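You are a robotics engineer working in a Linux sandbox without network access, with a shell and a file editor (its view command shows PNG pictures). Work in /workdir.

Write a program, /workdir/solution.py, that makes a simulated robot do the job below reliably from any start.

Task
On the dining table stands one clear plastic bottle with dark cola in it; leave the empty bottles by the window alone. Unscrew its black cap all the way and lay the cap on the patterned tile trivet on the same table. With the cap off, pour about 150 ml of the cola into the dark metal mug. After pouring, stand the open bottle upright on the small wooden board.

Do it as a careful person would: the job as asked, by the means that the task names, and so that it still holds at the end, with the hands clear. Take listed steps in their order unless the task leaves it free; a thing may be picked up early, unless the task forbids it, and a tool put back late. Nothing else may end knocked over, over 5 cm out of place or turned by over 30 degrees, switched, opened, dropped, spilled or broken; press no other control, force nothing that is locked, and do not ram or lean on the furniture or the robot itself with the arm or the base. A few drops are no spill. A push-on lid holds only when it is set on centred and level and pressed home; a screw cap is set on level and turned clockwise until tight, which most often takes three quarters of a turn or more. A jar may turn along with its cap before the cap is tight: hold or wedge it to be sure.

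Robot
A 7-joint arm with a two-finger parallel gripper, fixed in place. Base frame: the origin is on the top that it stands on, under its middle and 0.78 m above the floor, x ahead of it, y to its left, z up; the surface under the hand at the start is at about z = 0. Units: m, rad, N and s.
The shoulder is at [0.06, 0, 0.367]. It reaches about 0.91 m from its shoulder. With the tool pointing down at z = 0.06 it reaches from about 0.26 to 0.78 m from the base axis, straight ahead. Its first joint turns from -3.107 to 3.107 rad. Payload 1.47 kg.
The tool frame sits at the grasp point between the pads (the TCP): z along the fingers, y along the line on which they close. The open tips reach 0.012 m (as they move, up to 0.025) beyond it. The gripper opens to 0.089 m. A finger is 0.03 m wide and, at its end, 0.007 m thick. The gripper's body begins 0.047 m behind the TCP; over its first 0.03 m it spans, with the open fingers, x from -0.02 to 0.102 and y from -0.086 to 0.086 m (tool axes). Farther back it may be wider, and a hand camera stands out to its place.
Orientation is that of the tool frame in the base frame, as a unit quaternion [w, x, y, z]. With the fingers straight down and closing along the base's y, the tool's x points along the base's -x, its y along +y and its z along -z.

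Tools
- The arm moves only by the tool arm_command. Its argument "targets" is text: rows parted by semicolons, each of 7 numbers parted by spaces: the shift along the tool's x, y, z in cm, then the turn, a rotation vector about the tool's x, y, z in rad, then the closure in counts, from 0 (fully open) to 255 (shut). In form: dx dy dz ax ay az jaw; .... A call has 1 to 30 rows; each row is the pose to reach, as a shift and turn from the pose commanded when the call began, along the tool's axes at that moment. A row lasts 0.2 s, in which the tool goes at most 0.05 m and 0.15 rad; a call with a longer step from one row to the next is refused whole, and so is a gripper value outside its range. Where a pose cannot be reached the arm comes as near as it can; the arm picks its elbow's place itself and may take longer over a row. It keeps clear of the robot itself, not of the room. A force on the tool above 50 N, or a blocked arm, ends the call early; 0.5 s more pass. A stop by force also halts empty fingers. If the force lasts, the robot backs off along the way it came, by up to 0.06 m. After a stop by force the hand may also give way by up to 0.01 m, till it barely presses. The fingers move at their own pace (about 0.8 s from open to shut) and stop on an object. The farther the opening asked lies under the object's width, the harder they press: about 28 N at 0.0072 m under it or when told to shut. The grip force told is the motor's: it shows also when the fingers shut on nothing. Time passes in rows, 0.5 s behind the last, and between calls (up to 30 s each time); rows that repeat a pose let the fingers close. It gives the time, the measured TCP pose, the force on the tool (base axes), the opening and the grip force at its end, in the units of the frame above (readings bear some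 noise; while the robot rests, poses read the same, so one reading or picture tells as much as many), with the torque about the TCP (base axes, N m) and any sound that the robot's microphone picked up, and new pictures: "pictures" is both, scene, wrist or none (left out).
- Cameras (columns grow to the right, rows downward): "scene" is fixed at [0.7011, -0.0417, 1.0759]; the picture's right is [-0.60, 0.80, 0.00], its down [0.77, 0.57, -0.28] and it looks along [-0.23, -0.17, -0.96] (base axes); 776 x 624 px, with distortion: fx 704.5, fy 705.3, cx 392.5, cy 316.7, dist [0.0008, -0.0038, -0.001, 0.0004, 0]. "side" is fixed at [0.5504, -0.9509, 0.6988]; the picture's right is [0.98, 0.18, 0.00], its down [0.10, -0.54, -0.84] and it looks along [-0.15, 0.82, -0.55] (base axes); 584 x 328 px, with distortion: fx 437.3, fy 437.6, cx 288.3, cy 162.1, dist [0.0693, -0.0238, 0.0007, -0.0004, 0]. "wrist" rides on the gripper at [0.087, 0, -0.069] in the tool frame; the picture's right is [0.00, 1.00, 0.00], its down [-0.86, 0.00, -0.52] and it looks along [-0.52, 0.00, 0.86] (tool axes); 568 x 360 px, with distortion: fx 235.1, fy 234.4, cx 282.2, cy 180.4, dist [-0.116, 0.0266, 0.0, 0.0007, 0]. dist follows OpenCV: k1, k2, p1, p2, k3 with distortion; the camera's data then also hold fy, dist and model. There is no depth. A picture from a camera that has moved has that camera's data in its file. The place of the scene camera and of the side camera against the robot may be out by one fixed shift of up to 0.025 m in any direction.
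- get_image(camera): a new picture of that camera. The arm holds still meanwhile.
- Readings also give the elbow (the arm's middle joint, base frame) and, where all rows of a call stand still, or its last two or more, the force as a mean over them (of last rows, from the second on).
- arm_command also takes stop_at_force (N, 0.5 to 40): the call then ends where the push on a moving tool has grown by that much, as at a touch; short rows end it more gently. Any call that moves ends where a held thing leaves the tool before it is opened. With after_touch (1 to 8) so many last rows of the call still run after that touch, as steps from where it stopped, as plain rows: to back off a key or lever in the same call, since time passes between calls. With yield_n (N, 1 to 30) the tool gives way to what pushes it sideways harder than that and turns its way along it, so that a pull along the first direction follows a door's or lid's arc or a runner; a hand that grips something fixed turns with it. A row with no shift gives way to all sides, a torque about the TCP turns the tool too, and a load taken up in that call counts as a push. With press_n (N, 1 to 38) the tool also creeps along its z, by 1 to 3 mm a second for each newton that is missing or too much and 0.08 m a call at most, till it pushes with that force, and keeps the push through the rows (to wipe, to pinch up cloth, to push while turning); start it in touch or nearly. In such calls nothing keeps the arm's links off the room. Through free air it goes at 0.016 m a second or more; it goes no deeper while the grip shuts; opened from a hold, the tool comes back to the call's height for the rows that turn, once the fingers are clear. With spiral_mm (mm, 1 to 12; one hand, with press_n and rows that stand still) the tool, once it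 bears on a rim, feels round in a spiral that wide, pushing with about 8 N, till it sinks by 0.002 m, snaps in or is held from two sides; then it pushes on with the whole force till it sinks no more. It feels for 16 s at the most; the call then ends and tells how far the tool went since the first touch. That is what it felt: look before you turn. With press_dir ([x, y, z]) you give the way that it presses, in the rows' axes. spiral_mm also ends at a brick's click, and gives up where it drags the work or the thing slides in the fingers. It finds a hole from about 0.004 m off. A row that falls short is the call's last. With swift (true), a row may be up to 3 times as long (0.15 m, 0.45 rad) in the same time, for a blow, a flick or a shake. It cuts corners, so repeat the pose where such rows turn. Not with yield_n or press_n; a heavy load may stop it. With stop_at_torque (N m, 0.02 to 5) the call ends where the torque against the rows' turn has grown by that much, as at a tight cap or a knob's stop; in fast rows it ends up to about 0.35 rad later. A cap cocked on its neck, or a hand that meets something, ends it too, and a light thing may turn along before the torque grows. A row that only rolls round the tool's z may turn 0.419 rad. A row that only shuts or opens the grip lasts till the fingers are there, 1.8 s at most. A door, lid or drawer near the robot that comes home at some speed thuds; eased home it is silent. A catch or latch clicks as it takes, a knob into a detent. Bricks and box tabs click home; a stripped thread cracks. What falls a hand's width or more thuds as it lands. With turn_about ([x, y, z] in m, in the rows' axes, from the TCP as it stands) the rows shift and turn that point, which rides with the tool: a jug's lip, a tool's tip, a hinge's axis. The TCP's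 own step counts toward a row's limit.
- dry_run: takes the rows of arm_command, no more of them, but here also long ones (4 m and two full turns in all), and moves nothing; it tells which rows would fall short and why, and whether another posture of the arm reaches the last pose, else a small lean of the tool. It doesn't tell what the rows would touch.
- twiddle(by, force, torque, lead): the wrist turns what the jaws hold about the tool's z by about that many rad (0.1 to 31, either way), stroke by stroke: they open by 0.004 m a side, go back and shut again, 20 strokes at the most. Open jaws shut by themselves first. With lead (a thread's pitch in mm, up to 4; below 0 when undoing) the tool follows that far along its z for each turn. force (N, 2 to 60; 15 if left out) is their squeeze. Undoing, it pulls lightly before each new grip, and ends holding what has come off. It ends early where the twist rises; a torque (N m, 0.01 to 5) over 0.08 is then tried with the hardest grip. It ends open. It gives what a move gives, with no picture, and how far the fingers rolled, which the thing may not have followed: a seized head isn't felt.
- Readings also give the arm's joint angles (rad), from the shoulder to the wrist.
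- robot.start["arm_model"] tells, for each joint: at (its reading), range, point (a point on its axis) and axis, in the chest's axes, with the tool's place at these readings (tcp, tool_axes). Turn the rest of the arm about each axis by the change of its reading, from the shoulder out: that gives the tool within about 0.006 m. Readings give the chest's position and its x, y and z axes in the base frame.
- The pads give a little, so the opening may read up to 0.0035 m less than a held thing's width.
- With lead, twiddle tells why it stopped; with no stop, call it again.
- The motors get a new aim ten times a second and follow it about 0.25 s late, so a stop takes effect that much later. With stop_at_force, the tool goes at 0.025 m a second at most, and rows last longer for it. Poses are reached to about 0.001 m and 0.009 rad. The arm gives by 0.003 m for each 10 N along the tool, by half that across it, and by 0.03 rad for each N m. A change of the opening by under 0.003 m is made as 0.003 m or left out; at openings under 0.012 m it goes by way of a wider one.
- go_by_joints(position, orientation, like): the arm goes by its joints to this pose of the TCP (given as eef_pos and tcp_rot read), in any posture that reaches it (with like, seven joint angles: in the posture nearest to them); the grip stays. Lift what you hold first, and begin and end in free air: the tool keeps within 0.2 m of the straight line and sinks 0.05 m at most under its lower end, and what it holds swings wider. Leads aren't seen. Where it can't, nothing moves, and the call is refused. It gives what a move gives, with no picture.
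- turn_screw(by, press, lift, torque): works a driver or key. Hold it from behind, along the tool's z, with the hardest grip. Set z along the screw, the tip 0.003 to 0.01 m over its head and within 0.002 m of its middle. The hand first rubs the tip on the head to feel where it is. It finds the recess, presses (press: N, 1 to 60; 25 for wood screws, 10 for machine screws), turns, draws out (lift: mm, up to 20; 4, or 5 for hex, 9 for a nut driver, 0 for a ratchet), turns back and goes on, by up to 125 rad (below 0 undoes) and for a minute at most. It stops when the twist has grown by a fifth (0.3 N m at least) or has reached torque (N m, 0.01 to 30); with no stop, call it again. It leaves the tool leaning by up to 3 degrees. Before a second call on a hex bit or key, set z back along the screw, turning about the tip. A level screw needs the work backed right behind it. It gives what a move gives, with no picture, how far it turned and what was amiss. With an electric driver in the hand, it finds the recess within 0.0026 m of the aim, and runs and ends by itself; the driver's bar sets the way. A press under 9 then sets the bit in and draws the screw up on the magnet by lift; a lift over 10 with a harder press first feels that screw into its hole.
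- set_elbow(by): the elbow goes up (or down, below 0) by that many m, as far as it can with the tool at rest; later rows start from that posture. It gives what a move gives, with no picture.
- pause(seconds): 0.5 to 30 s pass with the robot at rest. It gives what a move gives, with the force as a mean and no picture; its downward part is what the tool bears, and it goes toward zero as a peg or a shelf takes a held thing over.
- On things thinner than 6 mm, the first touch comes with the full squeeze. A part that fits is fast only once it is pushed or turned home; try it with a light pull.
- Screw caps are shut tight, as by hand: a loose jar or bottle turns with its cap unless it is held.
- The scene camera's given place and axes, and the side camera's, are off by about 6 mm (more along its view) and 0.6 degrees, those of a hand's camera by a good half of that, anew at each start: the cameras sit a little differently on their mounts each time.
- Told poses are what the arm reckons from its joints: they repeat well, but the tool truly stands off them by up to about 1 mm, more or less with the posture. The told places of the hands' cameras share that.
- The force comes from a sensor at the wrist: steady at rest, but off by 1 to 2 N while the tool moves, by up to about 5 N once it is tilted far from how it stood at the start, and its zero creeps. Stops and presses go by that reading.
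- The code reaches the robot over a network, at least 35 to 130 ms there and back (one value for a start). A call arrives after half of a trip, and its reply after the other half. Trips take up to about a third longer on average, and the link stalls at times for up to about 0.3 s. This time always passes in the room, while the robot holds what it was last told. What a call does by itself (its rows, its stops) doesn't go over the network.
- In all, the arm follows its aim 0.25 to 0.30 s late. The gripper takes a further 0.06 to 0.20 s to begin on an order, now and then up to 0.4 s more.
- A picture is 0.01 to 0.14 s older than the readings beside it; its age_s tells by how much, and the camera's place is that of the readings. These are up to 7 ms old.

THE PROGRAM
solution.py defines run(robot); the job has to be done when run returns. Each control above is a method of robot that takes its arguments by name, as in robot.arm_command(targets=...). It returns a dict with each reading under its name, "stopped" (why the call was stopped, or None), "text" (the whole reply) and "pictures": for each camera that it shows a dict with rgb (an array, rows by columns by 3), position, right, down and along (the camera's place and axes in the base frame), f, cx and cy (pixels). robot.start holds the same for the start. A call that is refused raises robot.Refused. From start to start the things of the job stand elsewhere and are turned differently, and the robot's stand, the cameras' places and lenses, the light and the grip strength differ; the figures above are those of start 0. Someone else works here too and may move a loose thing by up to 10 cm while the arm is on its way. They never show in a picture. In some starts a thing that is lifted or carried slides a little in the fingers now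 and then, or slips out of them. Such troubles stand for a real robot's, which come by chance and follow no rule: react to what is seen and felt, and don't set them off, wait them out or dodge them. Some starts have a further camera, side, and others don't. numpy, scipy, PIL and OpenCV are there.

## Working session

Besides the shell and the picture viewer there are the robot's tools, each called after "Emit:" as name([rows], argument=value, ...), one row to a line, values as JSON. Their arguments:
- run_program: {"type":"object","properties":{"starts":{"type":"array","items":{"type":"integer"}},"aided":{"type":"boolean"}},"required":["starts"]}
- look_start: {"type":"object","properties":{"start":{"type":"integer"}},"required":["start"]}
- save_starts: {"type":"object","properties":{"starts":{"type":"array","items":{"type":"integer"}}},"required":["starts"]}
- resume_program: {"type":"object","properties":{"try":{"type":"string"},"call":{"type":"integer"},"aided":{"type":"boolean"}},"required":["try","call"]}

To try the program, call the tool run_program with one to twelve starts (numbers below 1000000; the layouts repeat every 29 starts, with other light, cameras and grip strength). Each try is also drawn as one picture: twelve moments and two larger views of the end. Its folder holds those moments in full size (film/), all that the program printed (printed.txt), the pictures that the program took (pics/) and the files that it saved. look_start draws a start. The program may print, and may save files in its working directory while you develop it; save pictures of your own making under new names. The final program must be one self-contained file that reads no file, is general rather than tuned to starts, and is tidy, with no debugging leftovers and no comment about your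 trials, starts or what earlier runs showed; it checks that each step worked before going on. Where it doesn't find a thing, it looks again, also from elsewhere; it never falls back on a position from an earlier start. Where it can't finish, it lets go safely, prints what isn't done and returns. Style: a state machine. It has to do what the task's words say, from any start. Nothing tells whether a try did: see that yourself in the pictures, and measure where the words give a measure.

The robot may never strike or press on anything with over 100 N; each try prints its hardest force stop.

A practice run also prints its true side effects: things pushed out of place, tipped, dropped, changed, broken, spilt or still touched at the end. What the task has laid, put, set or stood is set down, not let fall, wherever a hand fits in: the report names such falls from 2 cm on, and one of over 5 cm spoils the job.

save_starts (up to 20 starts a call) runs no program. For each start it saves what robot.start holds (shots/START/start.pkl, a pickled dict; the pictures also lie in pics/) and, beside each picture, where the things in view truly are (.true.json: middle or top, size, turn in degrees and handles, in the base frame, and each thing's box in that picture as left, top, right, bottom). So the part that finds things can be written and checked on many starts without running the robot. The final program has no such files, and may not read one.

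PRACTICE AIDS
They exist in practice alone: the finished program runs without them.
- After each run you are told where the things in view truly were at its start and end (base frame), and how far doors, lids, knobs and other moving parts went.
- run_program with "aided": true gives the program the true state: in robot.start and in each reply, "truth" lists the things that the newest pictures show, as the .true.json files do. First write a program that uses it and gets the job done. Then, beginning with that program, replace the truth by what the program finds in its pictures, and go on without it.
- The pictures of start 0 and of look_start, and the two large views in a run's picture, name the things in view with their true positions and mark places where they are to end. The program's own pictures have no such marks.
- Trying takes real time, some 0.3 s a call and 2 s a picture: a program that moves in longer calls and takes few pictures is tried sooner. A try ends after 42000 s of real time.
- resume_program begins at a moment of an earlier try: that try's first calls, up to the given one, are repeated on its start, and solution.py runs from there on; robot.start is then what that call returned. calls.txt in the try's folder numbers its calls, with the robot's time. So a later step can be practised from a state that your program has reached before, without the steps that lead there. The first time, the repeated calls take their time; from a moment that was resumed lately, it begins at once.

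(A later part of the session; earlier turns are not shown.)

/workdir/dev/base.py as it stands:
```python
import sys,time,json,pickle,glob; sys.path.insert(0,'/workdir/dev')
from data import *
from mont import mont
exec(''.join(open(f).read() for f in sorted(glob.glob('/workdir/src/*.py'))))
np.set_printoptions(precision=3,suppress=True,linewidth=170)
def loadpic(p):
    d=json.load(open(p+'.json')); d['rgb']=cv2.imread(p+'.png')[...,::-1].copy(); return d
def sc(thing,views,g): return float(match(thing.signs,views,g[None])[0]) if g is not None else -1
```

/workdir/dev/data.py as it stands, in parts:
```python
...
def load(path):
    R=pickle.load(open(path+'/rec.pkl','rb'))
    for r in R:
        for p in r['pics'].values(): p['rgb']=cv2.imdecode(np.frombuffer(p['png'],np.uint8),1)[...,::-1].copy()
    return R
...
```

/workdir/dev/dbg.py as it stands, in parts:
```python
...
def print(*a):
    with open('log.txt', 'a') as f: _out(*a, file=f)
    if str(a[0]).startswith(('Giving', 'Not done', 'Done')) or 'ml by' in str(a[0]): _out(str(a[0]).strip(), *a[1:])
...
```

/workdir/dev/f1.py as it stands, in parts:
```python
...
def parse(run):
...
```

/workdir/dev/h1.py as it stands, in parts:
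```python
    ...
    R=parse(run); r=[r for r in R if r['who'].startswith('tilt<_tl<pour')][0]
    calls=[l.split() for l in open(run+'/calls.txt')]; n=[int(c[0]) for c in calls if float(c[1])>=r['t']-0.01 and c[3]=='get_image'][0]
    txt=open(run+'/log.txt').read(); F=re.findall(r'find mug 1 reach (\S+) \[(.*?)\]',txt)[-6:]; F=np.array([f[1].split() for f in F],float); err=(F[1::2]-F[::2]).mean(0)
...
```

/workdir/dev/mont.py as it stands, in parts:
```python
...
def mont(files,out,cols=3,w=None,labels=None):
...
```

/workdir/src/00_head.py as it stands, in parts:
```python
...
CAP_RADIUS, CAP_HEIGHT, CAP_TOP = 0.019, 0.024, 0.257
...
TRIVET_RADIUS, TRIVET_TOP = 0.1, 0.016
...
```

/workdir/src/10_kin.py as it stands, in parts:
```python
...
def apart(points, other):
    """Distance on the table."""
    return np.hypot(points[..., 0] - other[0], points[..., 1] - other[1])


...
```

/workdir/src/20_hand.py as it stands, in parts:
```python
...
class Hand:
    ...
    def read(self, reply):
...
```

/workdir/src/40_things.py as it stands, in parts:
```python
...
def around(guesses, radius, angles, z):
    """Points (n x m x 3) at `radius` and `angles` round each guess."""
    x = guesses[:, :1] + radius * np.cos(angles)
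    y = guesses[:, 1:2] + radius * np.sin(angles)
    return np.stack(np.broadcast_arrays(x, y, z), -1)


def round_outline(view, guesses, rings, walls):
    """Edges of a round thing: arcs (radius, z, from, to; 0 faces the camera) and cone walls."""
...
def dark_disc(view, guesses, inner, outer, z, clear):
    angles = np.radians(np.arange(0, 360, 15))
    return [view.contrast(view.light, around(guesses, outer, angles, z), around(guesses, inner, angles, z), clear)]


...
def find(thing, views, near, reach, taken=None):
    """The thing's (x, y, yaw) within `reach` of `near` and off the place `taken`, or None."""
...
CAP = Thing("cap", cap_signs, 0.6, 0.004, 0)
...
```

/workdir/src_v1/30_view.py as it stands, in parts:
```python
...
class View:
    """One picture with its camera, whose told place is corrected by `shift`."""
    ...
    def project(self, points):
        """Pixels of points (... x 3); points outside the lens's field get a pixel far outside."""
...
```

View /workdir/view/h1.png

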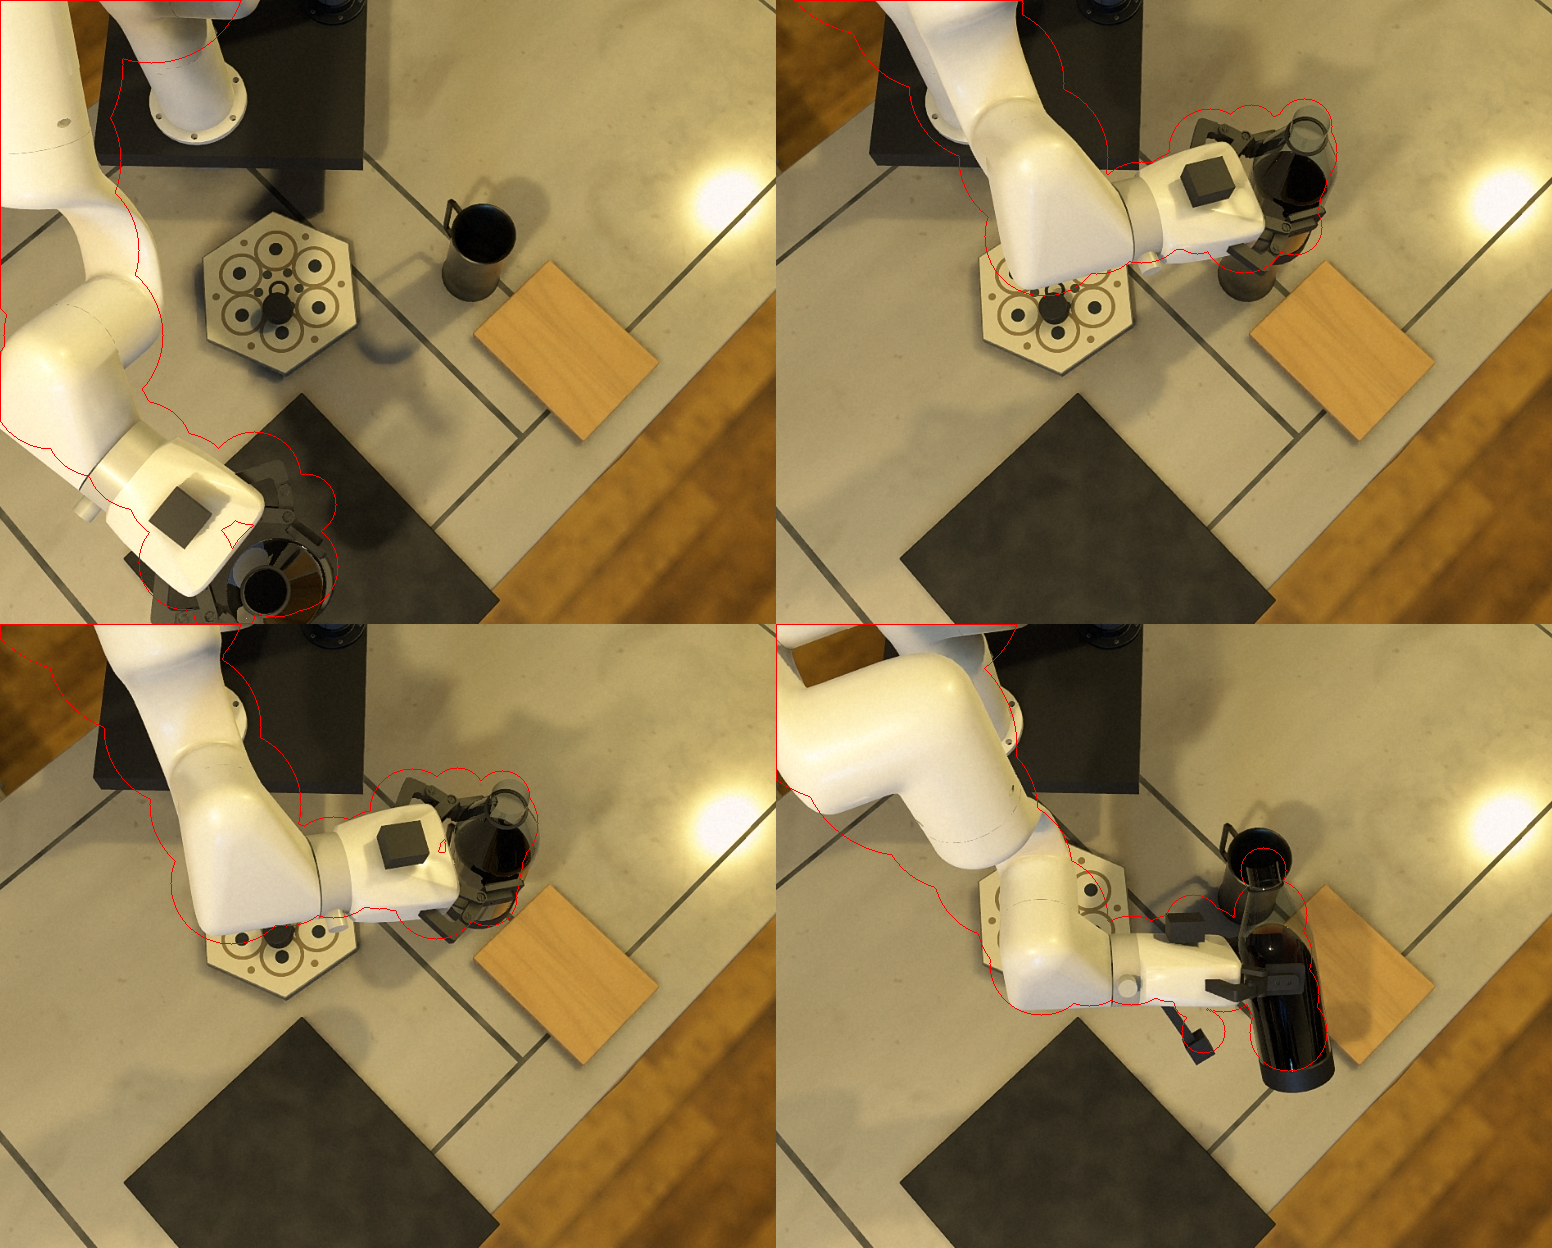

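```bash
cd /workdir; sed -i "s/c\[3\]=='get_image'\]\[0\]/c[3]=='get_image'][0]+1/" dev/h1.py; python3 dev/h1.py runs/016_start10{2,3,4,5}
cat > dev/l4.py <<'EOF'
exec(open('/workdir/dev/f1.py').read().split("if __name__")[0])
def levels(run):
    out=[]; W=[(f[:-5],json.load(open(f))) for f in sorted(glob.glob(run+'/pics/*_wrist.json'))]
    for m in re.finditer(r'LEVEL (\S+) level (\S+) score (\S+) second (\S+) spot \[(.*?)\] floor (\S+) origin \[(.*?)\]',open(run+'/log.txt').read()):
        o=np.array(m[7].split(),float); f,j=min(W,key=lambda w: np.linalg.norm(np.array(w[1]['position'])-o))
        out.append(dict(view=View(loadpic(f),o-np.array(j['position'])),f=f,level=float(m[2]),score=float(m[3]),second=float(m[4]),spot=np.array(m[5].split(),float),floor=float(m[6])))
    return out
if __name__=='__main__':
    ims=[];lab=[]
    for run in sys.argv[1:]:
        for L in levels(run):
            v=L['view']; im=((cv2.imread(L['f']+'.png')/255)**.6*255).astype(np.uint8); im=cv2.resize(im,None,fx=2,fy=2,interpolation=cv2.INTER_CUBIC); s=L['spot']
            fa=np.arctan2(v.origin[1]-s[1],v.origin[0]-s[0])
            for rad,z,col in((.039,L['level'],(0,0,255)),(.04,0,(0,255,0)),(.04,.172,(0,255,0)),(.016,.248,(0,255,0))):
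                for x in v.project(around(s[None],rad,fa+np.radians(np.arange(-75,76,10)),L['floor']+z))[0]*2+.5: cv2.circle(im,(int(x[0]),int(x[1])),1,col,-1)
            ims.append(im[::-1,::-1][:,380:760].copy()); lab.append('%s %.4f'%(run[-8:],L['level']))
    mont(ims,'view/l4.png',min(len(ims),4),labels=lab)
EOF
python3 dev/l4.py runs/016_start10{3,4}
```

```text
Traceback (most recent call last):
  File "/workdir/dev/h1.py", line 10, in <module>
    p=loadpic(run+'/pics/%03d_scene'%n); v=View(p,-err); tcp,tool=M.forward(r['q'][None])[:2]; Rm=tool[0]@tool_sideways(0).T
  File "<string>", line 7, in loadpic
FileNotFoundError: [Errno 2] No such file or directory: 'runs/016_start102/pics/082_scene.json'
```

View /workdir/view/h1.png

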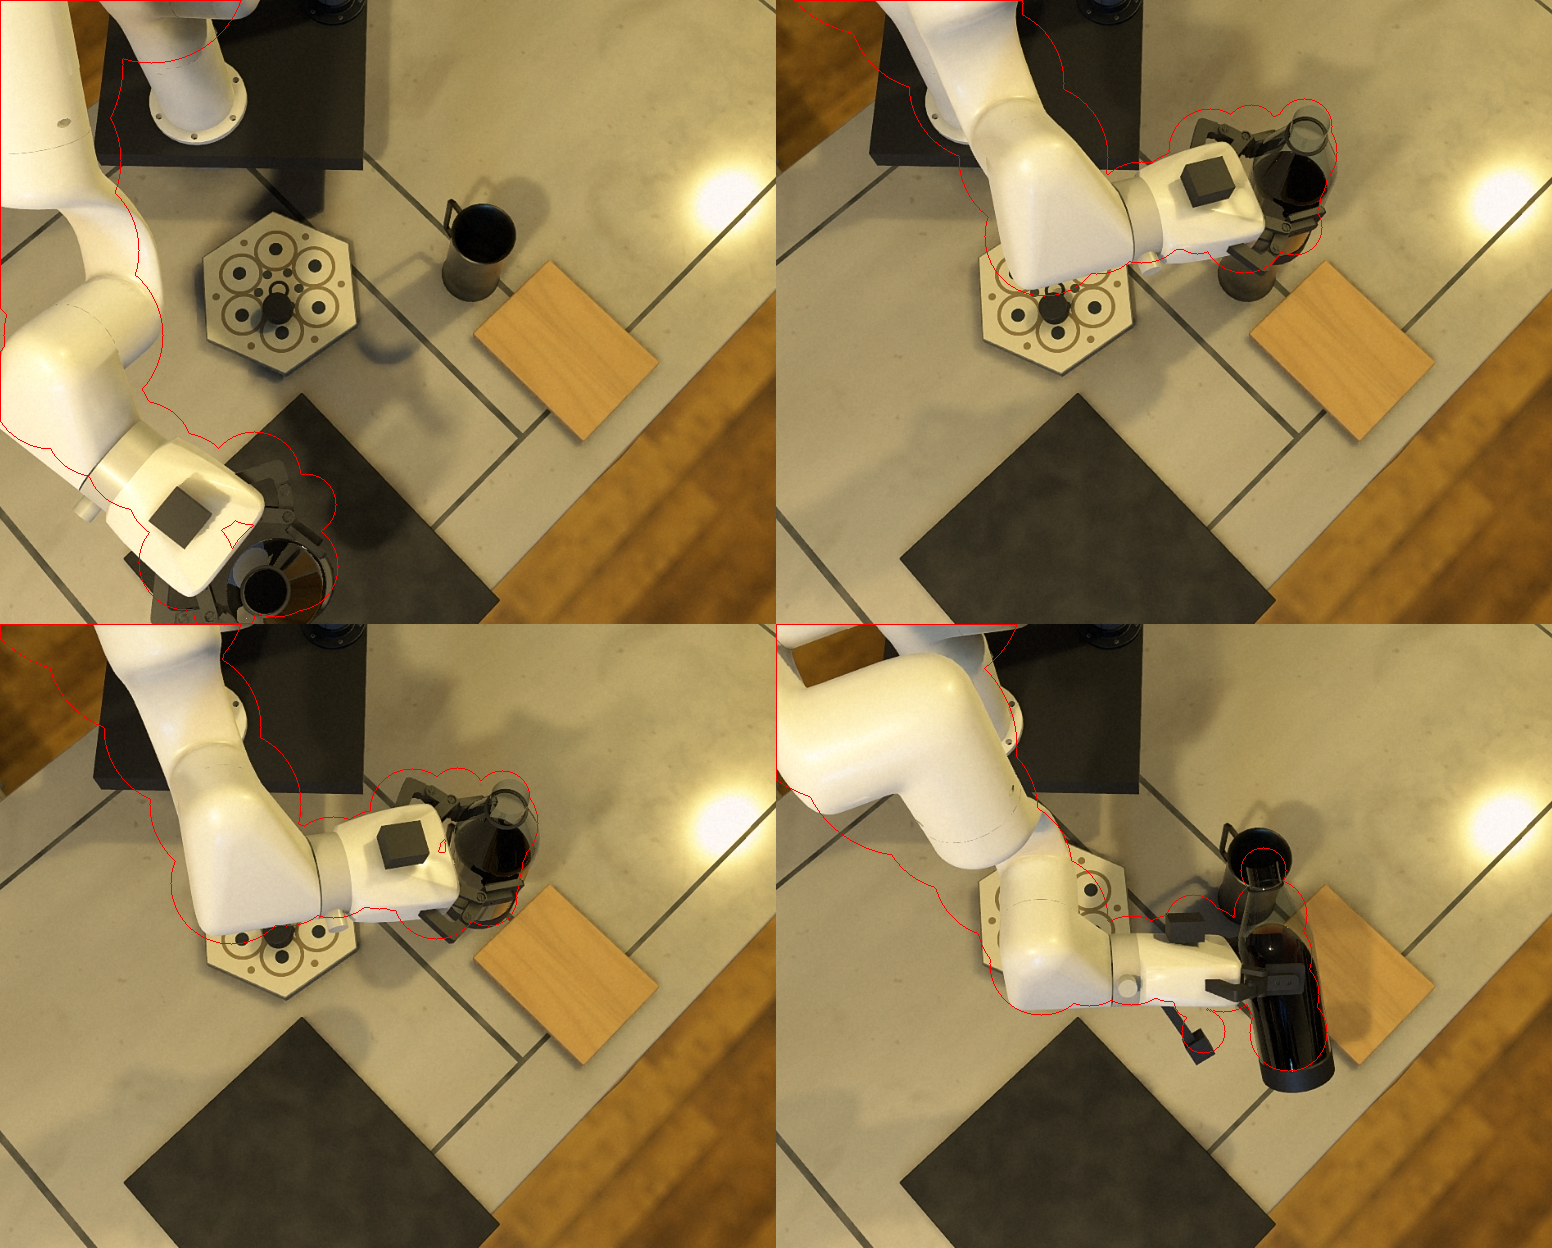

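View /workdir/view/l4.png

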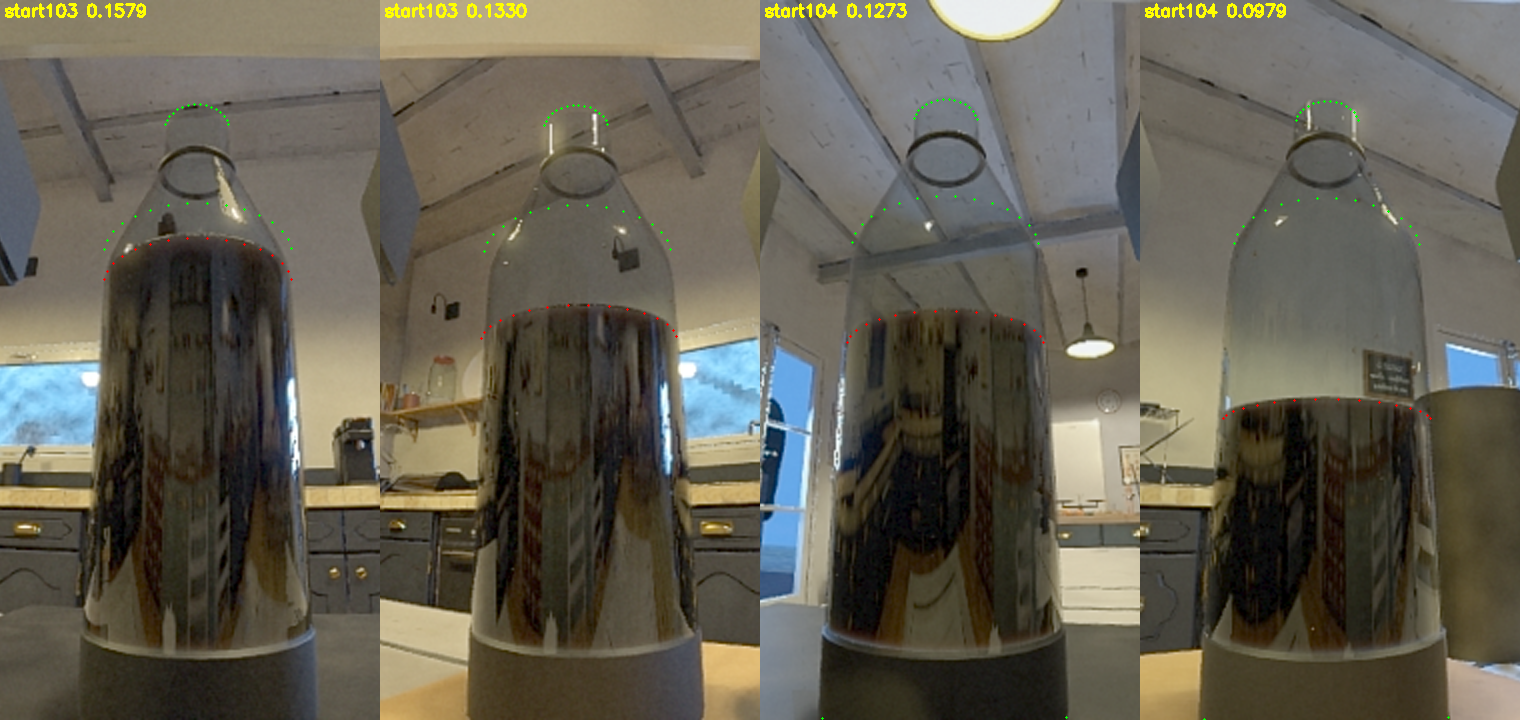

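```bash
cd /workdir
cat dev/f2.py; echo ------; cat dev/g1.py; echo ------; cat dev/l3.py | head -40; grep -n "dose\|tilt" runs/013_start29/printed.txt | cut -c1-110 | head -30
```

```text
import sys; sys.path.insert(0,'/workdir/dev')
from f1 import parse
from g1 import veq
import numpy as np
from scipy.optimize import least_squares
TT=np.arange(50,110,0.5)
def timeline(run,first=None):
    R=parse(run); ev=[]
    for i,r in enumerate(R):
        if r['who'].startswith('tilt') or r['who'].startswith('follow<tilt'): ev.append(('m',R[i-1]['t'],r['t'],R[i+1]['tilt'] if i+1<len(R) else 0))
        elif r['who'].startswith('weigh') and ev: ev.append(('w',R[i-1]['t'],r['t'],-r['F'][2]))
    return ev
def sim(ev,V0,K,P,VE,lag=0.5,dt=0.05):
    ts=[ev[0][1]]; an=[0]
    for e in ev:
        if e[0]=='m': ts+=[max(e[1]+0.35,e[2]-0.25-0.2*np.ceil(abs(e[3]-an[-1])/3.5+.01)),e[2]-0.25]; an+=[an[-1],e[3]]
    T=np.arange(ts[0],ev[-1][2]+1,dt); ve=np.interp(np.interp(T,ts,an),TT,VE); V=np.empty(len(T)); v=V0
    for i,x in enumerate(ve):
        V[i]=v
        if v>x: v-=dt*K*((v-x)/100)**P
    return T,V
def resid(ev,V0,K,P,VE,lag,show=False):
    T,V=sim(ev,V0,K,P,VE); out=[]
    for a,b in zip(ev,ev[1:]):
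        if b[0]=='w' and a[0]=='w':
            mod=np.interp(a[2]-lag,T,V)-np.interp(b[2]-lag,T,V); meas=100*(a[3]-b[3]); out.append((meas-mod)/2.3/np.sqrt(b[2]-a[2]))
            if show and mod>2: print('   t %.1f meas %.0f model %.1f'%(b[2],meas,mod))
    W=[e for e in ev if e[0]=='w']; off=np.array([100*e[3]-np.interp(e[2]-lag,T,V) for e in W])
    return np.array(out),off,T,V
if __name__=='__main__':
    ev=timeline('runs/014_start40')
    for rn in (0.011,0.014,0.017):
        VE=np.array([veq(t,rn) for t in TT])
        for lag in (0.3,0.5):
            r=least_squares(lambda p: resid(ev,p[0],p[1],p[2],VE,lag)[0],[veq(78,rn),20,1.5],x_scale=[10,2,.1])
            res,off,T,V=resid(ev,*r.x,VE,lag)
            print(rn,lag,r.x.round(2),'chi %.1f/%d'%(2*r.cost,len(res)),'V',[round(np.interp(t,T,V)) for t in (170,313,365,408)],'off',off[::12].round())
    resid(ev,*r.x,VE,lag,True)
------
import numpy as np
def veq(tilt,rn=0.012,R=0.039,z0=0.003,zs=0.172,zn=0.228,H=0.248):
    z=np.arange(z0,H,0.0002)+0.0001; r=np.interp(z,[0,zs,zn,H],[R,R,rn,rn]); t=np.radians(tilt)
    # height of point (x,z): z cos t - x sin t ; lip at x=rn
    x0=(z*np.cos(t)-(H*np.cos(t)-rn*np.sin(t)))/np.sin(t); u=np.clip(x0/r,-1,1)
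    return np.sum(r*r*(np.arccos(u)-u*np.sqrt(1-u*u)))*0.0002*1e6
if __name__=='__main__':
    for t in range(70,100,2): print(t,[round(veq(t,rn)) for rn in (0.010,0.013,0.017)])
------
exec(open('/workdir/dev/level.py').read().split("if __name__")[0])
RC=0.039
def level_signs(view,g):
    facing=np.arctan2(view.origin[1]-g[:,1:2],view.origin[0]-g[:,:1]); an=facing+np.radians(np.arange(-55,56,5.)); z=g[:,2:]
    return [view.contrast(view.light,around(g,RC,an,z+d),around(g,RC,an,z-d),0.4) for d in (0.002,0.008)]+[view.trace(around(g,RC,an,z))]
def tool_of(d):
    R=np.array([d['right'],d['down'],d['along']]); y=R[0]; z=R[2]*0.857+R[1]*-0.515; z/=np.linalg.norm(z); x=np.cross(y,z)
    return np.array(d['position'])-0.087*x+0.069*z,np.c_[x,y,z]
ims=[]
for s in (29,34,37,38,39,40,53):
    run='runs/013_start%d'%s; P=side_pics(run); first=[p for p in P if p[1]['position'][2]<0.095][0]; out=[]
    for (path,_),floor in ((first,.005),(P[-1],.012)):
        d=loadpic(path); v=View(d); p,A=tool_of(d); a=A[:,2]*[1,1,0]; a/=np.linalg.norm(a); c=p+0.09*A[:,2]+0.004*a
        g=find(OPEN_BOTTLE._replace(sure=-1),[v],c,0.02); c=c+A[:,1]*(A[:,1]@(g-c))
        G=grid([c[0]],[c[1]],np.arange(0.05,0.18,0.0003)); sc_=match(level_signs,[v],G); k=sc_.argmax(); second=sc_[np.abs(G[:,2]-G[k,2])>0.005].max()
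        out.append((G[k,2]-floor,sc_[k],second))
        im=(255*(d['rgb'][...,::-1]/255.)**0.55).astype(np.uint8).copy(); f=np.arctan2(v.origin[1]-c[1],v.origin[0]-c[0])
        im=cv2.resize(im,None,fx=2,fy=2,interpolation=cv2.INTER_CUBIC)
        for q in v.project(around(G[k][None],RC,f+np.radians([-60,0,60.]),G[k,2]))[0]: cv2.circle(im,(int(2*q[0]+.5),int(2*q[1]+.5)),2,(0,0,255),-1)
        ims.append(im[60:600,420:720][::-1,::-1].copy())
    print(s,np.round(out,4).tolist(),'%.0f ml'%((out[0][0]-out[1][0])*4800))
mont(ims,'view/a.png',7,None)
107:   . 123.6 tilt<_tl<pour [ 0.5873 -0.0764  0.2251] F [-0.1 -2.  -8.9] M [-0.28, -0.09, 0.26] w 0.0792 27.6
108:      tilt 55.0 -> 54.9
110:   . 124.8 weigh<dose<pour [ 0.5872 -0.0763  0.2254] F [-0.09 -1.72 -8.8 ] M [-0.28, -0.12, 0.22] w 0.0792
111:   . 126.4 tilt<_tl<dose<pour [ 0.5864 -0.0739  0.2209] F [ 0.  -1.6 -9.1] M [-0.28, -0.14, 0.23] w 0.0792
112:      tilt 56.5 -> 56.6
113:   . 127.5 weigh<dose<pour [ 0.5863 -0.0741  0.2211] F [-0.18 -1.64 -8.88] M [-0.31, -0.11, 0.21] w 0.0792
114:   . 128.2 tilt<_tl<dose<pour [ 0.5862 -0.0746  0.2171] F [-0.1 -1.9 -8.8] M [-0.3, -0.11, 0.24] w 0.0792 
115:      tilt 58.0 -> 58.1
116:   . 129.3 weigh<dose<pour [ 0.586  -0.0741  0.217 ] F [-0.24 -1.82 -8.98] M [-0.3, -0.12, 0.22] w 0.0792 
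117:   . 130.1 tilt<_tl<dose<pour [ 0.5851 -0.0728  0.2126] F [ 0.2 -1.9 -8.9] M [-0.3, -0.11, 0.27] w 0.0792 
118:      tilt 59.5 -> 59.5
119:   . 131.2 weigh<dose<pour [ 0.5852 -0.073   0.2127] F [-0.02 -1.69 -8.93] M [-0.29, -0.12, 0.23] w 0.0792
120:   . 131.9 tilt<_tl<dose<pour [ 0.5851 -0.0716  0.2089] F [-0.4 -1.7 -9. ] M [-0.31, -0.14, 0.19] w 0.0792
121:      tilt 61.0 -> 61.0
122:   . 133.0 weigh<dose<pour [ 0.585  -0.0714  0.2085] F [-0.36 -1.68 -8.8 ] M [-0.32, -0.09, 0.21] w 0.0792
123:   . 133.8 tilt<_tl<dose<pour [ 0.5847 -0.0708  0.2042] F [-0.1 -1.8 -9. ] M [-0.31, -0.14, 0.22] w 0.0792
124:      tilt 62.5 -> 62.4
125:   . 134.9 weigh<dose<pour [ 0.5845 -0.0706  0.2041] F [-0.1  -1.74 -8.86] M [-0.3, -0.14, 0.2] w 0.0792 2
126:   . 135.7 tilt<_tl<dose<pour [ 0.584  -0.07    0.2007] F [-0.1 -1.8 -9. ] M [-0.31, -0.13, 0.24] w 0.0792
127:      tilt 64.0 -> 64.2
128:   . 136.7 weigh<dose<pour [ 0.5841 -0.0699  0.2009] F [-0.12 -1.88 -8.91] M [-0.31, -0.14, 0.22] w 0.0792
129:   . 137.7 tilt<_tl<dose<pour [ 0.584  -0.0683  0.1964] F [ 0.1 -1.9 -8.7] M [-0.33, -0.1, 0.24] w 0.0792 
130:      tilt 65.5 -> 65.5
131:   . 138.7 weigh<dose<pour [ 0.584  -0.0683  0.1962] F [-0.26 -1.76 -8.9 ] M [-0.33, -0.12, 0.21] w 0.0792
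132:   . 139.5 tilt<_tl<dose<pour [ 0.583  -0.0675  0.1919] F [ 0.  -1.9 -8.7] M [-0.33, -0.1, 0.24] w 0.0792 
133:      tilt 67.0 -> 67.3
134:   . 140.6 weigh<dose<pour [ 0.583  -0.0675  0.1922] F [-0.24 -1.93 -8.9 ] M [-0.3, -0.16, 0.23] w 0.0792 
135:   . 141.3 tilt<_tl<dose<pour [ 0.5836 -0.0668  0.1886] F [-0.1 -1.9 -8.6] M [-0.35, -0.1, 0.24] w 0.0792 
136:      tilt 68.5 -> 68.5
137:   . 142.4 weigh<dose<pour [ 0.5836 -0.0668  0.1887] F [-0.17 -1.97 -8.68] M [-0.34, -0.1, 0.23] w 0.0792 
```

```bash
cd /workdir; cat > dev/f4.py <<'EOF'
"""global fit of the flow law"""
import sys,re; sys.path.insert(0,'/workdir/dev')
from f1 import parse
import numpy as np
from scipy.optimize import least_squares
from scipy.interpolate import RegularGridInterpolator as RGI
def vol(tilt,h,rn,zs,zn,R=0.039,z0=0.002,H=0.248):
    z=np.arange(z0,H,0.001)+0.0005; r=np.interp(z,[0,zs,zn,H],[R,R,rn,rn]); t=np.radians(tilt)
    x0=(z*np.cos(t)-(H*np.cos(t)-rn*np.sin(t)+h[:,None]))/np.sin(t); u=np.clip(x0/r,-1,1)
    return np.sum(r*r*(np.arccos(u)-u*np.sqrt(1-u*u)),1)*0.001*1e6
TT=np.arange(50,104,1.); VV=np.arange(-50,950,5.)
def table(rn,zs,zn):
    h=np.arange(-0.06,0.08,0.001); return np.array([np.interp(VV,vol(t,h,rn,zs,zn)+1e-3*h,h) for t in TT])*1000
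def timeline(run):
    R=parse(run); ev=[]
    for i,r in enumerate(R):
        if r['who'].startswith('tilt') or r['who'].startswith('follow<tilt'): ev.append(('m',R[i-1]['t'],r['t'],R[i+1]['tilt'] if i+1<len(R) else 0))
        elif r['who'].startswith('weigh') and ev and ev[-1][3]!=0 and [e for e in ev if e[0]=='m'][-1][3]>50: ev.append(('w',R[i-1]['t'],r['t'],-r['F'][2]))
    return ev
class Run:
    def __init__(s,run,V0,gone,tmax=1e9):
        s.name=run[-8:]; s.V0=V0; s.gone=gone; ev=[e for e in timeline(run) if e[2]<tmax]; ts=[ev[0][1]]; an=[0]
        for e in ev:
            if e[0]=='m': ts+=[max(e[1]+0.3,e[2]-0.25-0.2*(int(abs(e[3]-an[-1])/3.5)+1)),e[2]-0.25]; an+=[an[-1],e[3]]
        s.T=np.arange(ts[0],ev[-1][2]+1,0.05); s.A=np.interp(s.T,ts,an); k=s.A>58; k=np.convolve(k,np.ones(61),'same')>0; s.T=s.T[k]; s.A=s.A[k]
        s.D=np.array([(a[2],b[2],100*(a[3]-b[3]),b[2]-b[1]) for a,b in zip(ev,ev[1:]) if a[0]==b[0]=='w' and b[2]-a[2]<2.5]); s.ev=ev
def sim(runs,V0,off,law,H,tau):
    n=max(len(r.T) for r in runs); A=np.array([np.pad(r.A,(0,n-len(r.A))) for r in runs])+off[:,None]; V=np.empty(A.shape); v=V0.copy(); q=0*v
    fa=np.clip(A-TT[0],0,len(TT)-1.001); ia=fa.astype(int); fa-=ia
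    for i in range(n):
        V[:,i]=v; fv=np.clip((v-VV[0])/5,0,len(VV)-1.001); iv=fv.astype(int); fv-=iv; a=ia[:,i]; f=fa[:,i]
        h=(H[a,iv]*(1-fv)+H[a,iv+1]*fv)*(1-f)+(H[a+1,iv]*(1-fv)+H[a+1,iv+1]*fv)*f
        q=q+(law(np.maximum(h,0))-q)*(1-np.exp(-0.05/tau)); v=v-0.05*q
    return V
def resid(runs,V,V0,off,age,show=False):
    out=[]
    for r,v,v0,o in zip(runs,V,V0,off):
        v=v[:len(r.T)]; mod=np.interp(r.D[:,0]-age,r.T,v)-np.interp(r.D[:,1]-age,r.T,v); e=(r.D[:,2]-mod)/np.hypot(2.3*np.sqrt(r.D[:,1]-r.D[:,0]),0.03*mod)
        out+=[e,[(v0-r.V0)/10,o/0.7]]+([[(v0-v[-1]-r.gone)/4]] if r.gone else [])
        if show: print(r.name,'V0 %.0f (%.0f) off %.2f gone %.0f (%s) chi %.0f/%d'%(v0,r.V0,o,v0-v[-1],r.gone,e@e,len(e)),' '.join('%.0f/%.0f'%x for x in zip(r.D[:,2],mod) if x[1]>9))
    return np.concatenate(out)
def load(run):
    L=[float(x) for x in re.findall(r'LEVEL (\d\S+)',open(run+'/log.txt').read())]; return Run(run,L[0],L[0]-L[-1])
def fit(runs,geo,show=True,fix={}):
    H=table(*geo); n=len(runs)
    def f(p,show=False):
        K,P,age,tau,o0=[fix.get(k,x) for k,x in zip(('K','P','age','tau','o0'),p)]; V0=p[5:5+n]; off=p[5+n:]
        return resid(runs,sim(runs,V0,off+o0,lambda h:K*(h/10)**P,H,abs(tau)+1e-3),V0,off,age,show)
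    r=least_squares(f,np.r_[20,2,.45,.1,0,[x.V0 for x in runs],np.zeros(n)],x_scale=np.r_[2,.1,.05,.05,.3,np.full(n,10),np.full(n,.3)],loss='soft_l1',f_scale=2,diff_step=None,max_nfev=15)
    print(geo,fix,'K,P,age,tau,o0',r.x[:5].round(2),'cost %.1f/%d'%(2*r.cost,len(r.fun)))
    if show: f(r.x,True)
if __name__=='__main__':
    runs=[load('runs/016_start%d'%s) for s in (103,104,105)]+[Run('runs/016_start102',600,None,146)]
    for geo in ((.015,.155,.215),(.015,.172,.228)): fit(runs,geo)
EOF
time python3 dev/f4.py; python3 dev/l3.py
```

```text
(0.015, 0.155, 0.215) {} K,P,age,tau,o0 [17.89  2.38  0.75  0.01  0.5 ] cost 7.0/25
start103 V0 757 (755) off 0.52 gone 120 (118.98122441014152) chi 1/1 43/41
start104 V0 608 (608) off -0.16 gone 140 (140.48385532763712) chi 1/3 39/39 25/28 19/19
start105 V0 602 (603) off -0.19 gone 136 (136.18332914413793) chi 4/3 35/36 27/23 16/19
start102 V0 600 (600) off -0.14 gone 589 (None) chi 0/7 109/110 46/46 22/21 10/10
(0.015, 0.172, 0.228) {} K,P,age,tau,o0 [22.21  2.24  0.72 -0.01  0.91] cost 7.5/25
start103 V0 758 (755) off 0.64 gone 120 (118.98122441014152) chi 1/1 43/41
start104 V0 607 (608) off -0.19 gone 140 (140.48385532763712) chi 2/3 39/38 25/28 19/19
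start105 V0 601 (603) off -0.21 gone 136 (136.18332914413793) chi 4/3 35/36 27/23 16/19
start102 V0 600 (600) off -0.18 gone 581 (None) chi 0/7 109/110 46/46 22/21 10/10
29 [[0.1494, 0.9439, 0.344], [0.113, 0.8871, 0.3028]] 175 ml
34 [[0.1212, 0.9824, 0.3765], [0.0929, 0.8523, 0.6837]] 136 ml
37 [[0.1365, 0.7592, 0.3267], [0.1094, 0.9803, 0.3351]] 130 ml
38 [[0.1242, 0.9089, 0.3642], [0.0917, 0.8896, 0.5408]] 156 ml
39 [[0.1233, 0.7616, 0.3249], [0.0866, 0.9186, 0.4165]] 176 ml
40 [[0.1491, 0.9036, 0.3327], [0.1109, 0.7682, 0.4362]] 183 ml
53 [[0.1551, 0.9344, 0.4714], [0.1244, 0.7848, 0.6887]] 147 ml
real	0m4.238s
user	0m3.973s
sys	0m0.140s
```

```bash
cd /workdir; cat > dev/f5.py <<'EOF'
exec(open('/workdir/dev/f4.py').read().split("if __name__")[0])
old=[Run('runs/013_start%d'%s,4778*a,4778*(a-b)) for s,a,b in((29,.1494,.113),(34,.1212,.0929),(37,.1365,.1094),(38,.1242,.0917),(39,.1233,.0866),(40,.1491,.1109),(53,.1551,.1244))]
new=[load('runs/016_start%d'%s) for s in (103,104,105)]+[Run('runs/016_start102',600,None,146)]
x=[Run('runs/014_start40',4778*.1491,None)]
if __name__=='__main__':
    fit(old+new+x,(.015,.155,.215))
    for geo in ((.015,.172,.228),(.013,.155,.215),(.015,.165,.22)): fit(old+new+x,geo,False)
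EOF
time python3 dev/f5.py | cut -c1-220
```

```text
(0.015, 0.155, 0.215) {} K,P,age,tau,o0 [23.47  1.99  0.41  0.21 -0.24] cost 160.6/204
_start29 V0 713 (714) off -0.22 gone 173 (173.91920000000002) chi 6/3 9/14 11/11
_start34 V0 580 (579) off 0.26 gone 135 (135.21740000000003) chi 0/2 10/9 18/19
_start37 V0 651 (652) off -0.16 gone 130 (129.48380000000006) chi 3/2 22/19 12/14
_start38 V0 593 (593) off -0.28 gone 155 (155.285) chi 12/6 10/17 15/14 5/10
_start39 V0 589 (589) off 0.03 gone 175 (175.35260000000005) chi 7/4 19/15 11/13 6/10
_start40 V0 713 (712) off 0.15 gone 182 (182.51960000000005) chi 1/2 15/16 14/12
_start53 V0 742 (741) off 0.17 gone 146 (146.68459999999996) chi 1/4 14/15 10/11 18/16
start103 V0 757 (755) off 0.66 gone 120 (118.98122441014152) chi 2/1 43/39
start104 V0 608 (608) off -0.00 gone 141 (140.48385532763712) chi 1/3 39/37 25/27 19/18
start105 V0 602 (603) off -0.03 gone 137 (136.18332914413793) chi 5/3 35/35 27/22 16/18
start102 V0 600 (600) off -0.26 gone 589 (None) chi 1/7 109/108 46/47 22/21 10/10
_start40 V0 713 (712) off -0.26 gone 360 (None) chi 162/133 26/26 18/17 9/14 11/11 7/9 49/53 32/31
(0.015, 0.172, 0.228) {} K,P,age,tau,o0 [23.8   1.96  0.37  0.21  0.52] cost 164.1/204
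(0.013, 0.155, 0.215) {} K,P,age,tau,o0 [23.14  1.97  0.41  0.21  0.42] cost 160.3/204
(0.015, 0.165, 0.22) {} K,P,age,tau,o0 [23.5   1.97  0.38  0.21  0.17] cost 162.5/204
real	3m23.551s
user	3m20.483s
sys	0m1.095s
```

```bash
cd /workdir; grep "MISS\|s  [a-z_]*$" runs/016_start105/log.txt | cut -c1-120; grep -h "find cap" runs/01[356]*/log.txt runs/013*/printed.txt | cut -c1-90; grep -h "roll<loosen" runs/016*/log.txt | cut -c1-130
```

```text
   0.0 s  survey
  11.3 s  grip_cap
  38.0 s  loosen_cap
  47.0 s  unscrew_cap
  72.8 s  lay_cap
  88.5 s  back_off
  95.4 s  survey
      find cap 3 reach 0.14 [0.3546 0.0327 0.    ] 0.54 d=0.007 MISS
 101.8 s  survey
      find trivet 3 reach 0.14 [0.36   0.0348 0.096 ] 0.29 d=0.002 MISS
      find cap 3 reach 0.6 [0.8456 0.0315 0.    ] 0.42 d=0.476 MISS
 109.2 s  survey
      find mug 1 reach 0.03 [0.6226 0.3887 0.    ] 0.31 d=0.004 MISS
      find board 1 reach 0.03 [0.4328 0.4075 0.7854] 0.45 d=0.007 MISS
 117.8 s  grip_bottle
 141.2 s  carry_bottle
 143.8 s  pour
      find mug 1 reach 0.14 [0.5533 0.484  0.    ] 0.32 d=0.092 MISS
 166.8 s  carry_bottle
      find mug 1 reach 0.14 [0.6335 0.3085 0.    ] 0.30 d=0.101 MISS
 167.6 s  stand_bottle
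 184.2 s  survey
      find cap 3 reach 0.14 [0.3548 0.0315 0.    ] 0.54 d=0.006 MISS
 191.3 s  survey
      find trivet 3 reach 0.14 [0.3597 0.0341 0.0611] 0.31 d=0.001 MISS
      find cap 3 reach 0.6 [0.5872 0.3705 0.    ] 0.39 d=0.254 MISS
 199.8 s  survey
      find mug 1 reach 0.03 [0.6221 0.3895 0.    ] 0.28 d=0.003 MISS
      find board 1 reach 0.03 [0.4352 0.4099 0.8029] 0.40 d=0.004 MISS
      find cap 3 reach 0.14 [0.3134 0.1063 0.    ] 0.64 d=0.007 
      find cap 3 reach 0.14 [0.3157 0.0777 0.    ] 0.62 d=0.010 
      find cap 3 reach 0.14 [0.3261 0.1097 0.    ] 0.64 d=0.005 
      find cap 3 reach 0.14 [0.3265 0.1091 0.    ] 0.64 d=0.001 
      find cap 3 reach 0.14 [0.3248 0.0849 0.    ] 0.70 d=0.010 
      find cap 3 reach 0.14 [0.3238 0.0849 0.    ] 0.71 d=0.001 
      find cap 3 reach 0.14 [0.3546 0.0327 0.    ] 0.54 d=0.007 MISS
      find cap 3 reach 0.6 [0.8456 0.0315 0.    ] 0.42 d=0.476 MISS
      find cap 3 reach 0.6 [0.3546 0.0373 0.    ] 0.61 d=0.168 
      find cap 3 reach 0.14 [0.3548 0.0315 0.    ] 0.54 d=0.006 MISS
      find cap 3 reach 0.6 [0.5872 0.3705 0.    ] 0.39 d=0.254 MISS
      find cap 3 reach 0.6 [0.3544 0.0379 0.    ] 0.61 d=0.167 
      find cap 3 reach 0.14 [ 0.2848 -0.2502  0.    ] 0.65 d=0.010 
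      find cap 3 reach 0.14 [ 0.2848 -0.2506  0.    ] 0.65 d=0.000 
      find cap 3 reach 0.14 [0.3751 0.024  0.    ] 0.65 d=0.011 
      find cap 3 reach 0.14 [0.3747 0.0238 0.    ] 0.65 d=0.000 
      find cap 3 reach 0.14 [0.3483 0.0698 0.    ] 0.63 d=0.006 
      find cap 3 reach 0.14 [0.3487 0.0696 0.    ] 0.64 d=0.000 
      find cap 3 reach 0.14 [0.3797 0.026  0.    ] 0.63 d=0.009 
      find cap 3 reach 0.14 [0.3799 0.0276 0.    ] 0.63 d=0.002 
      find cap 3 reach 0.14 [0.3436 0.0719 0.    ] 0.65 d=0.008 
      find cap 3 reach 0.14 [0.3428 0.0707 0.    ] 0.64 d=0.001 
      find cap 3 reach 0.14 [ 0.3607 -0.0026  0.    ] 0.65 d=0.004 
      find cap 3 reach 0.14 [ 0.3605 -0.0026  0.    ] 0.65 d=0.000 
      find cap 3 reach 0.14 [ 0.3613 -0.0024  0.    ] 0.65 d=0.001 
      find cap 3 reach 0.14 [0.3507 0.0656 0.    ] 0.64 d=0.005 
      find cap 3 reach 0.14 [0.3511 0.066  0.    ] 0.64 d=0.001 
   . 44.4 roll<loosen_cap [0.693  0.1272 0.2577] F [ 0.68 -0.79 25.59] M [-0.05, 0.07, -0.18] w 0.0376 27.5 q [ 0.48  0.71 -0.42  
   . 45.2 roll<loosen_cap [0.6929 0.1273 0.2579] F [-0.12 -1.29 25.19] M [-0.06, 0.08, -0.07] w 0.0376 28.1 q [ 0.44  0.7  -0.36  
   . 45.5 roll<loosen_cap [0.6585 0.1635 0.2565] F [ 0.29  1.48 23.41] M [0.02, 0.02, -0.18] w 0.0372 27.4 q [ 0.56  0.61 -0.4   1
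   . 46.4 roll<loosen_cap [0.6583 0.1635 0.2567] F [-0.81  1.28 24.51] M [-0.06, 0.03, -0.07] w 0.0372 27.4 q [ 0.52  0.6  -0.33  
   . 47.1 roll<loosen_cap [0.6938 0.1256 0.2559] F [-0.05  0.2  25.4 ] M [-0.05, 0.04, -0.21] w 0.0376 27.6 q [ 0.49  0.72 -0.44  
   . 48.1 roll<loosen_cap [0.6941 0.1254 0.2561] F [ 0.35 -0.7  25.1 ] M [-0.09, -0.08, -0.07] w 0.0376 28.1 q [ 0.45  0.71 -0.37 
   . 46.2 roll<loosen_cap [0.7288 0.0922 0.2575] F [ 0.56  1.06 24.63] M [0.03, -0.12, -0.19] w 0.0376 28.1 q [ 0.36  0.85 -0.41  
   . 47.0 roll<loosen_cap [0.7286 0.0923 0.2577] F [ 0.76  0.86 24.53] M [-0.06, -0.13, -0.07] w 0.0376 27.5 q [ 0.33  0.84 -0.35 
```

```bash
cd /workdir; cat > dev/c1.py <<'EOF'
exec(open('/workdir/dev/f1.py').read().split("if __name__")[0])
def cap2(view, guesses):
    foot, top = (CAP_RADIUS, TRIVET_TOP), (CAP_RADIUS, TRIVET_TOP + CAP_HEIGHT)
    return (dark_disc(view, guesses, 0.012, 0.03, TRIVET_TOP + CAP_HEIGHT / 2, 0.5)
            + round_outline(view, guesses, [(*top, 90, 270), (*foot, -90, 90)], []))
def cap3(view, guesses):
    foot, top = (CAP_RADIUS, TRIVET_TOP), (CAP_RADIUS, TRIVET_TOP + CAP_HEIGHT)
    return (dark_disc(view, guesses, 0.014, 0.027, TRIVET_TOP + CAP_HEIGHT / 2, 0.4))
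def surveys(run):
    import os
    W=[(f[:-5],json.load(open(f))) for f in sorted(glob.glob(run+'/pics/*_wrist.json'))][1:]
    W=[(f,j) for f,j in W if j['position'][2]>0.55]
    return [[View(loadpic(f)) for f,_ in W[i:i+3]] for i in range(3,len(W)-2,3)]
if __name__=='__main__':
  for run in ['runs/013_start%d'%s for s in (29,34,37,38,39,40,53)]+['runs/015_start100']+['runs/016_start%d'%s for s in (102,103,104,105)]:
    true=[r for r in parse(run) if r['who'].startswith('move<touch_down<lay_cap')][-1]['p']*[1,1,0]
    for V in surveys(run)[:3 if run.endswith('105') else 1]:
        out=[]
        for sg in (cap_signs,cap2,cap3):
            th=CAP._replace(signs=sg,sure=-1); g=find(th,V,true,0.02); f=find(th,V,np.array([.45,.2,0]),0.5,true)
            out.append('%.2f d=%.3f | %.2f %s'%(sc(th,V,g),apart(g,true),sc(th,V,f),f[:2].round(2)))
        print(run[-8:],'   '.join(out))
EOF
time python3 dev/c1.py
```

```text
_start29 0.65 d=0.008 | 0.40 [ 0.74 -0.15]   0.68 d=0.004 | 0.37 [ 0.28 -0.16]   0.90 d=0.006 | 0.55 [ 0.59 -0.14]
_start34 0.65 d=0.013 | 0.45 [0.31 0.3 ]   0.66 d=0.009 | 0.41 [0.3  0.23]   0.88 d=0.009 | 0.56 [0.31 0.3 ]
_start37 0.63 d=0.006 | 0.42 [ 0.66 -0.08]   0.67 d=0.002 | 0.44 [0.48 0.1 ]   0.86 d=0.007 | 0.61 [0.81 0.16]
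_start38 0.63 d=0.010 | 0.43 [0.51 0.06]   0.70 d=0.007 | 0.47 [0.51 0.06]   0.89 d=0.007 | 0.56 [0.51 0.06]
_start39 0.15 d=0.013 | 0.46 [0.58 0.21]   0.31 d=0.029 | 0.57 [0.57 0.2 ]   0.29 d=0.011 | 0.64 [0.57 0.21]
_start40 0.65 d=0.003 | 0.41 [0.61 0.31]   0.61 d=0.002 | 0.39 [0.48 0.03]   0.84 d=0.002 | 0.52 [ 0.66 -0.15]
_start53 0.64 d=0.005 | 0.43 [ 0.66 -0.09]   0.66 d=0.001 | 0.46 [0.48 0.1 ]   0.85 d=0.004 | 0.56 [0.48 0.1 ]
start100 0.64 d=0.005 | 0.41 [ 0.63 -0.04]   0.74 d=0.002 | 0.45 [0.45 0.14]   0.90 d=0.005 | 0.55 [0.45 0.14]
start102 0.63 d=0.010 | 0.43 [0.51 0.37]   0.68 d=0.005 | 0.43 [0.52 0.37]   0.87 d=0.008 | 0.59 [0.51 0.37]
start103 0.65 d=0.004 | 0.42 [0.45 0.14]   0.64 d=0.004 | 0.41 [0.45 0.13]   0.83 d=0.000 | 0.56 [0.45 0.14]
start104 0.69 d=0.010 | 0.41 [0.54 0.37]   0.70 d=0.004 | 0.40 [0.61 0.49]   0.89 d=0.007 | 0.52 [0.54 0.36]
start105 0.54 d=0.005 | 0.43 [0.51 0.06]   0.63 d=0.001 | 0.43 [0.52 0.06]   0.79 d=0.006 | 0.54 [ 0.69 -0.12]
start105 0.20 d=0.006 | 0.42 [0.85 0.03]   0.22 d=0.003 | 0.44 [0.82 0.1 ]   0.25 d=0.003 | 0.55 [0.82 0.1 ]
start105 0.62 d=0.007 | 0.43 [0.52 0.06]   0.65 d=0.002 | 0.42 [0.52 0.06]   0.84 d=0.005 | 0.54 [0.52 0.06]
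real	0m26.685s
user	0m26.395s
sys	0m0.396s
```

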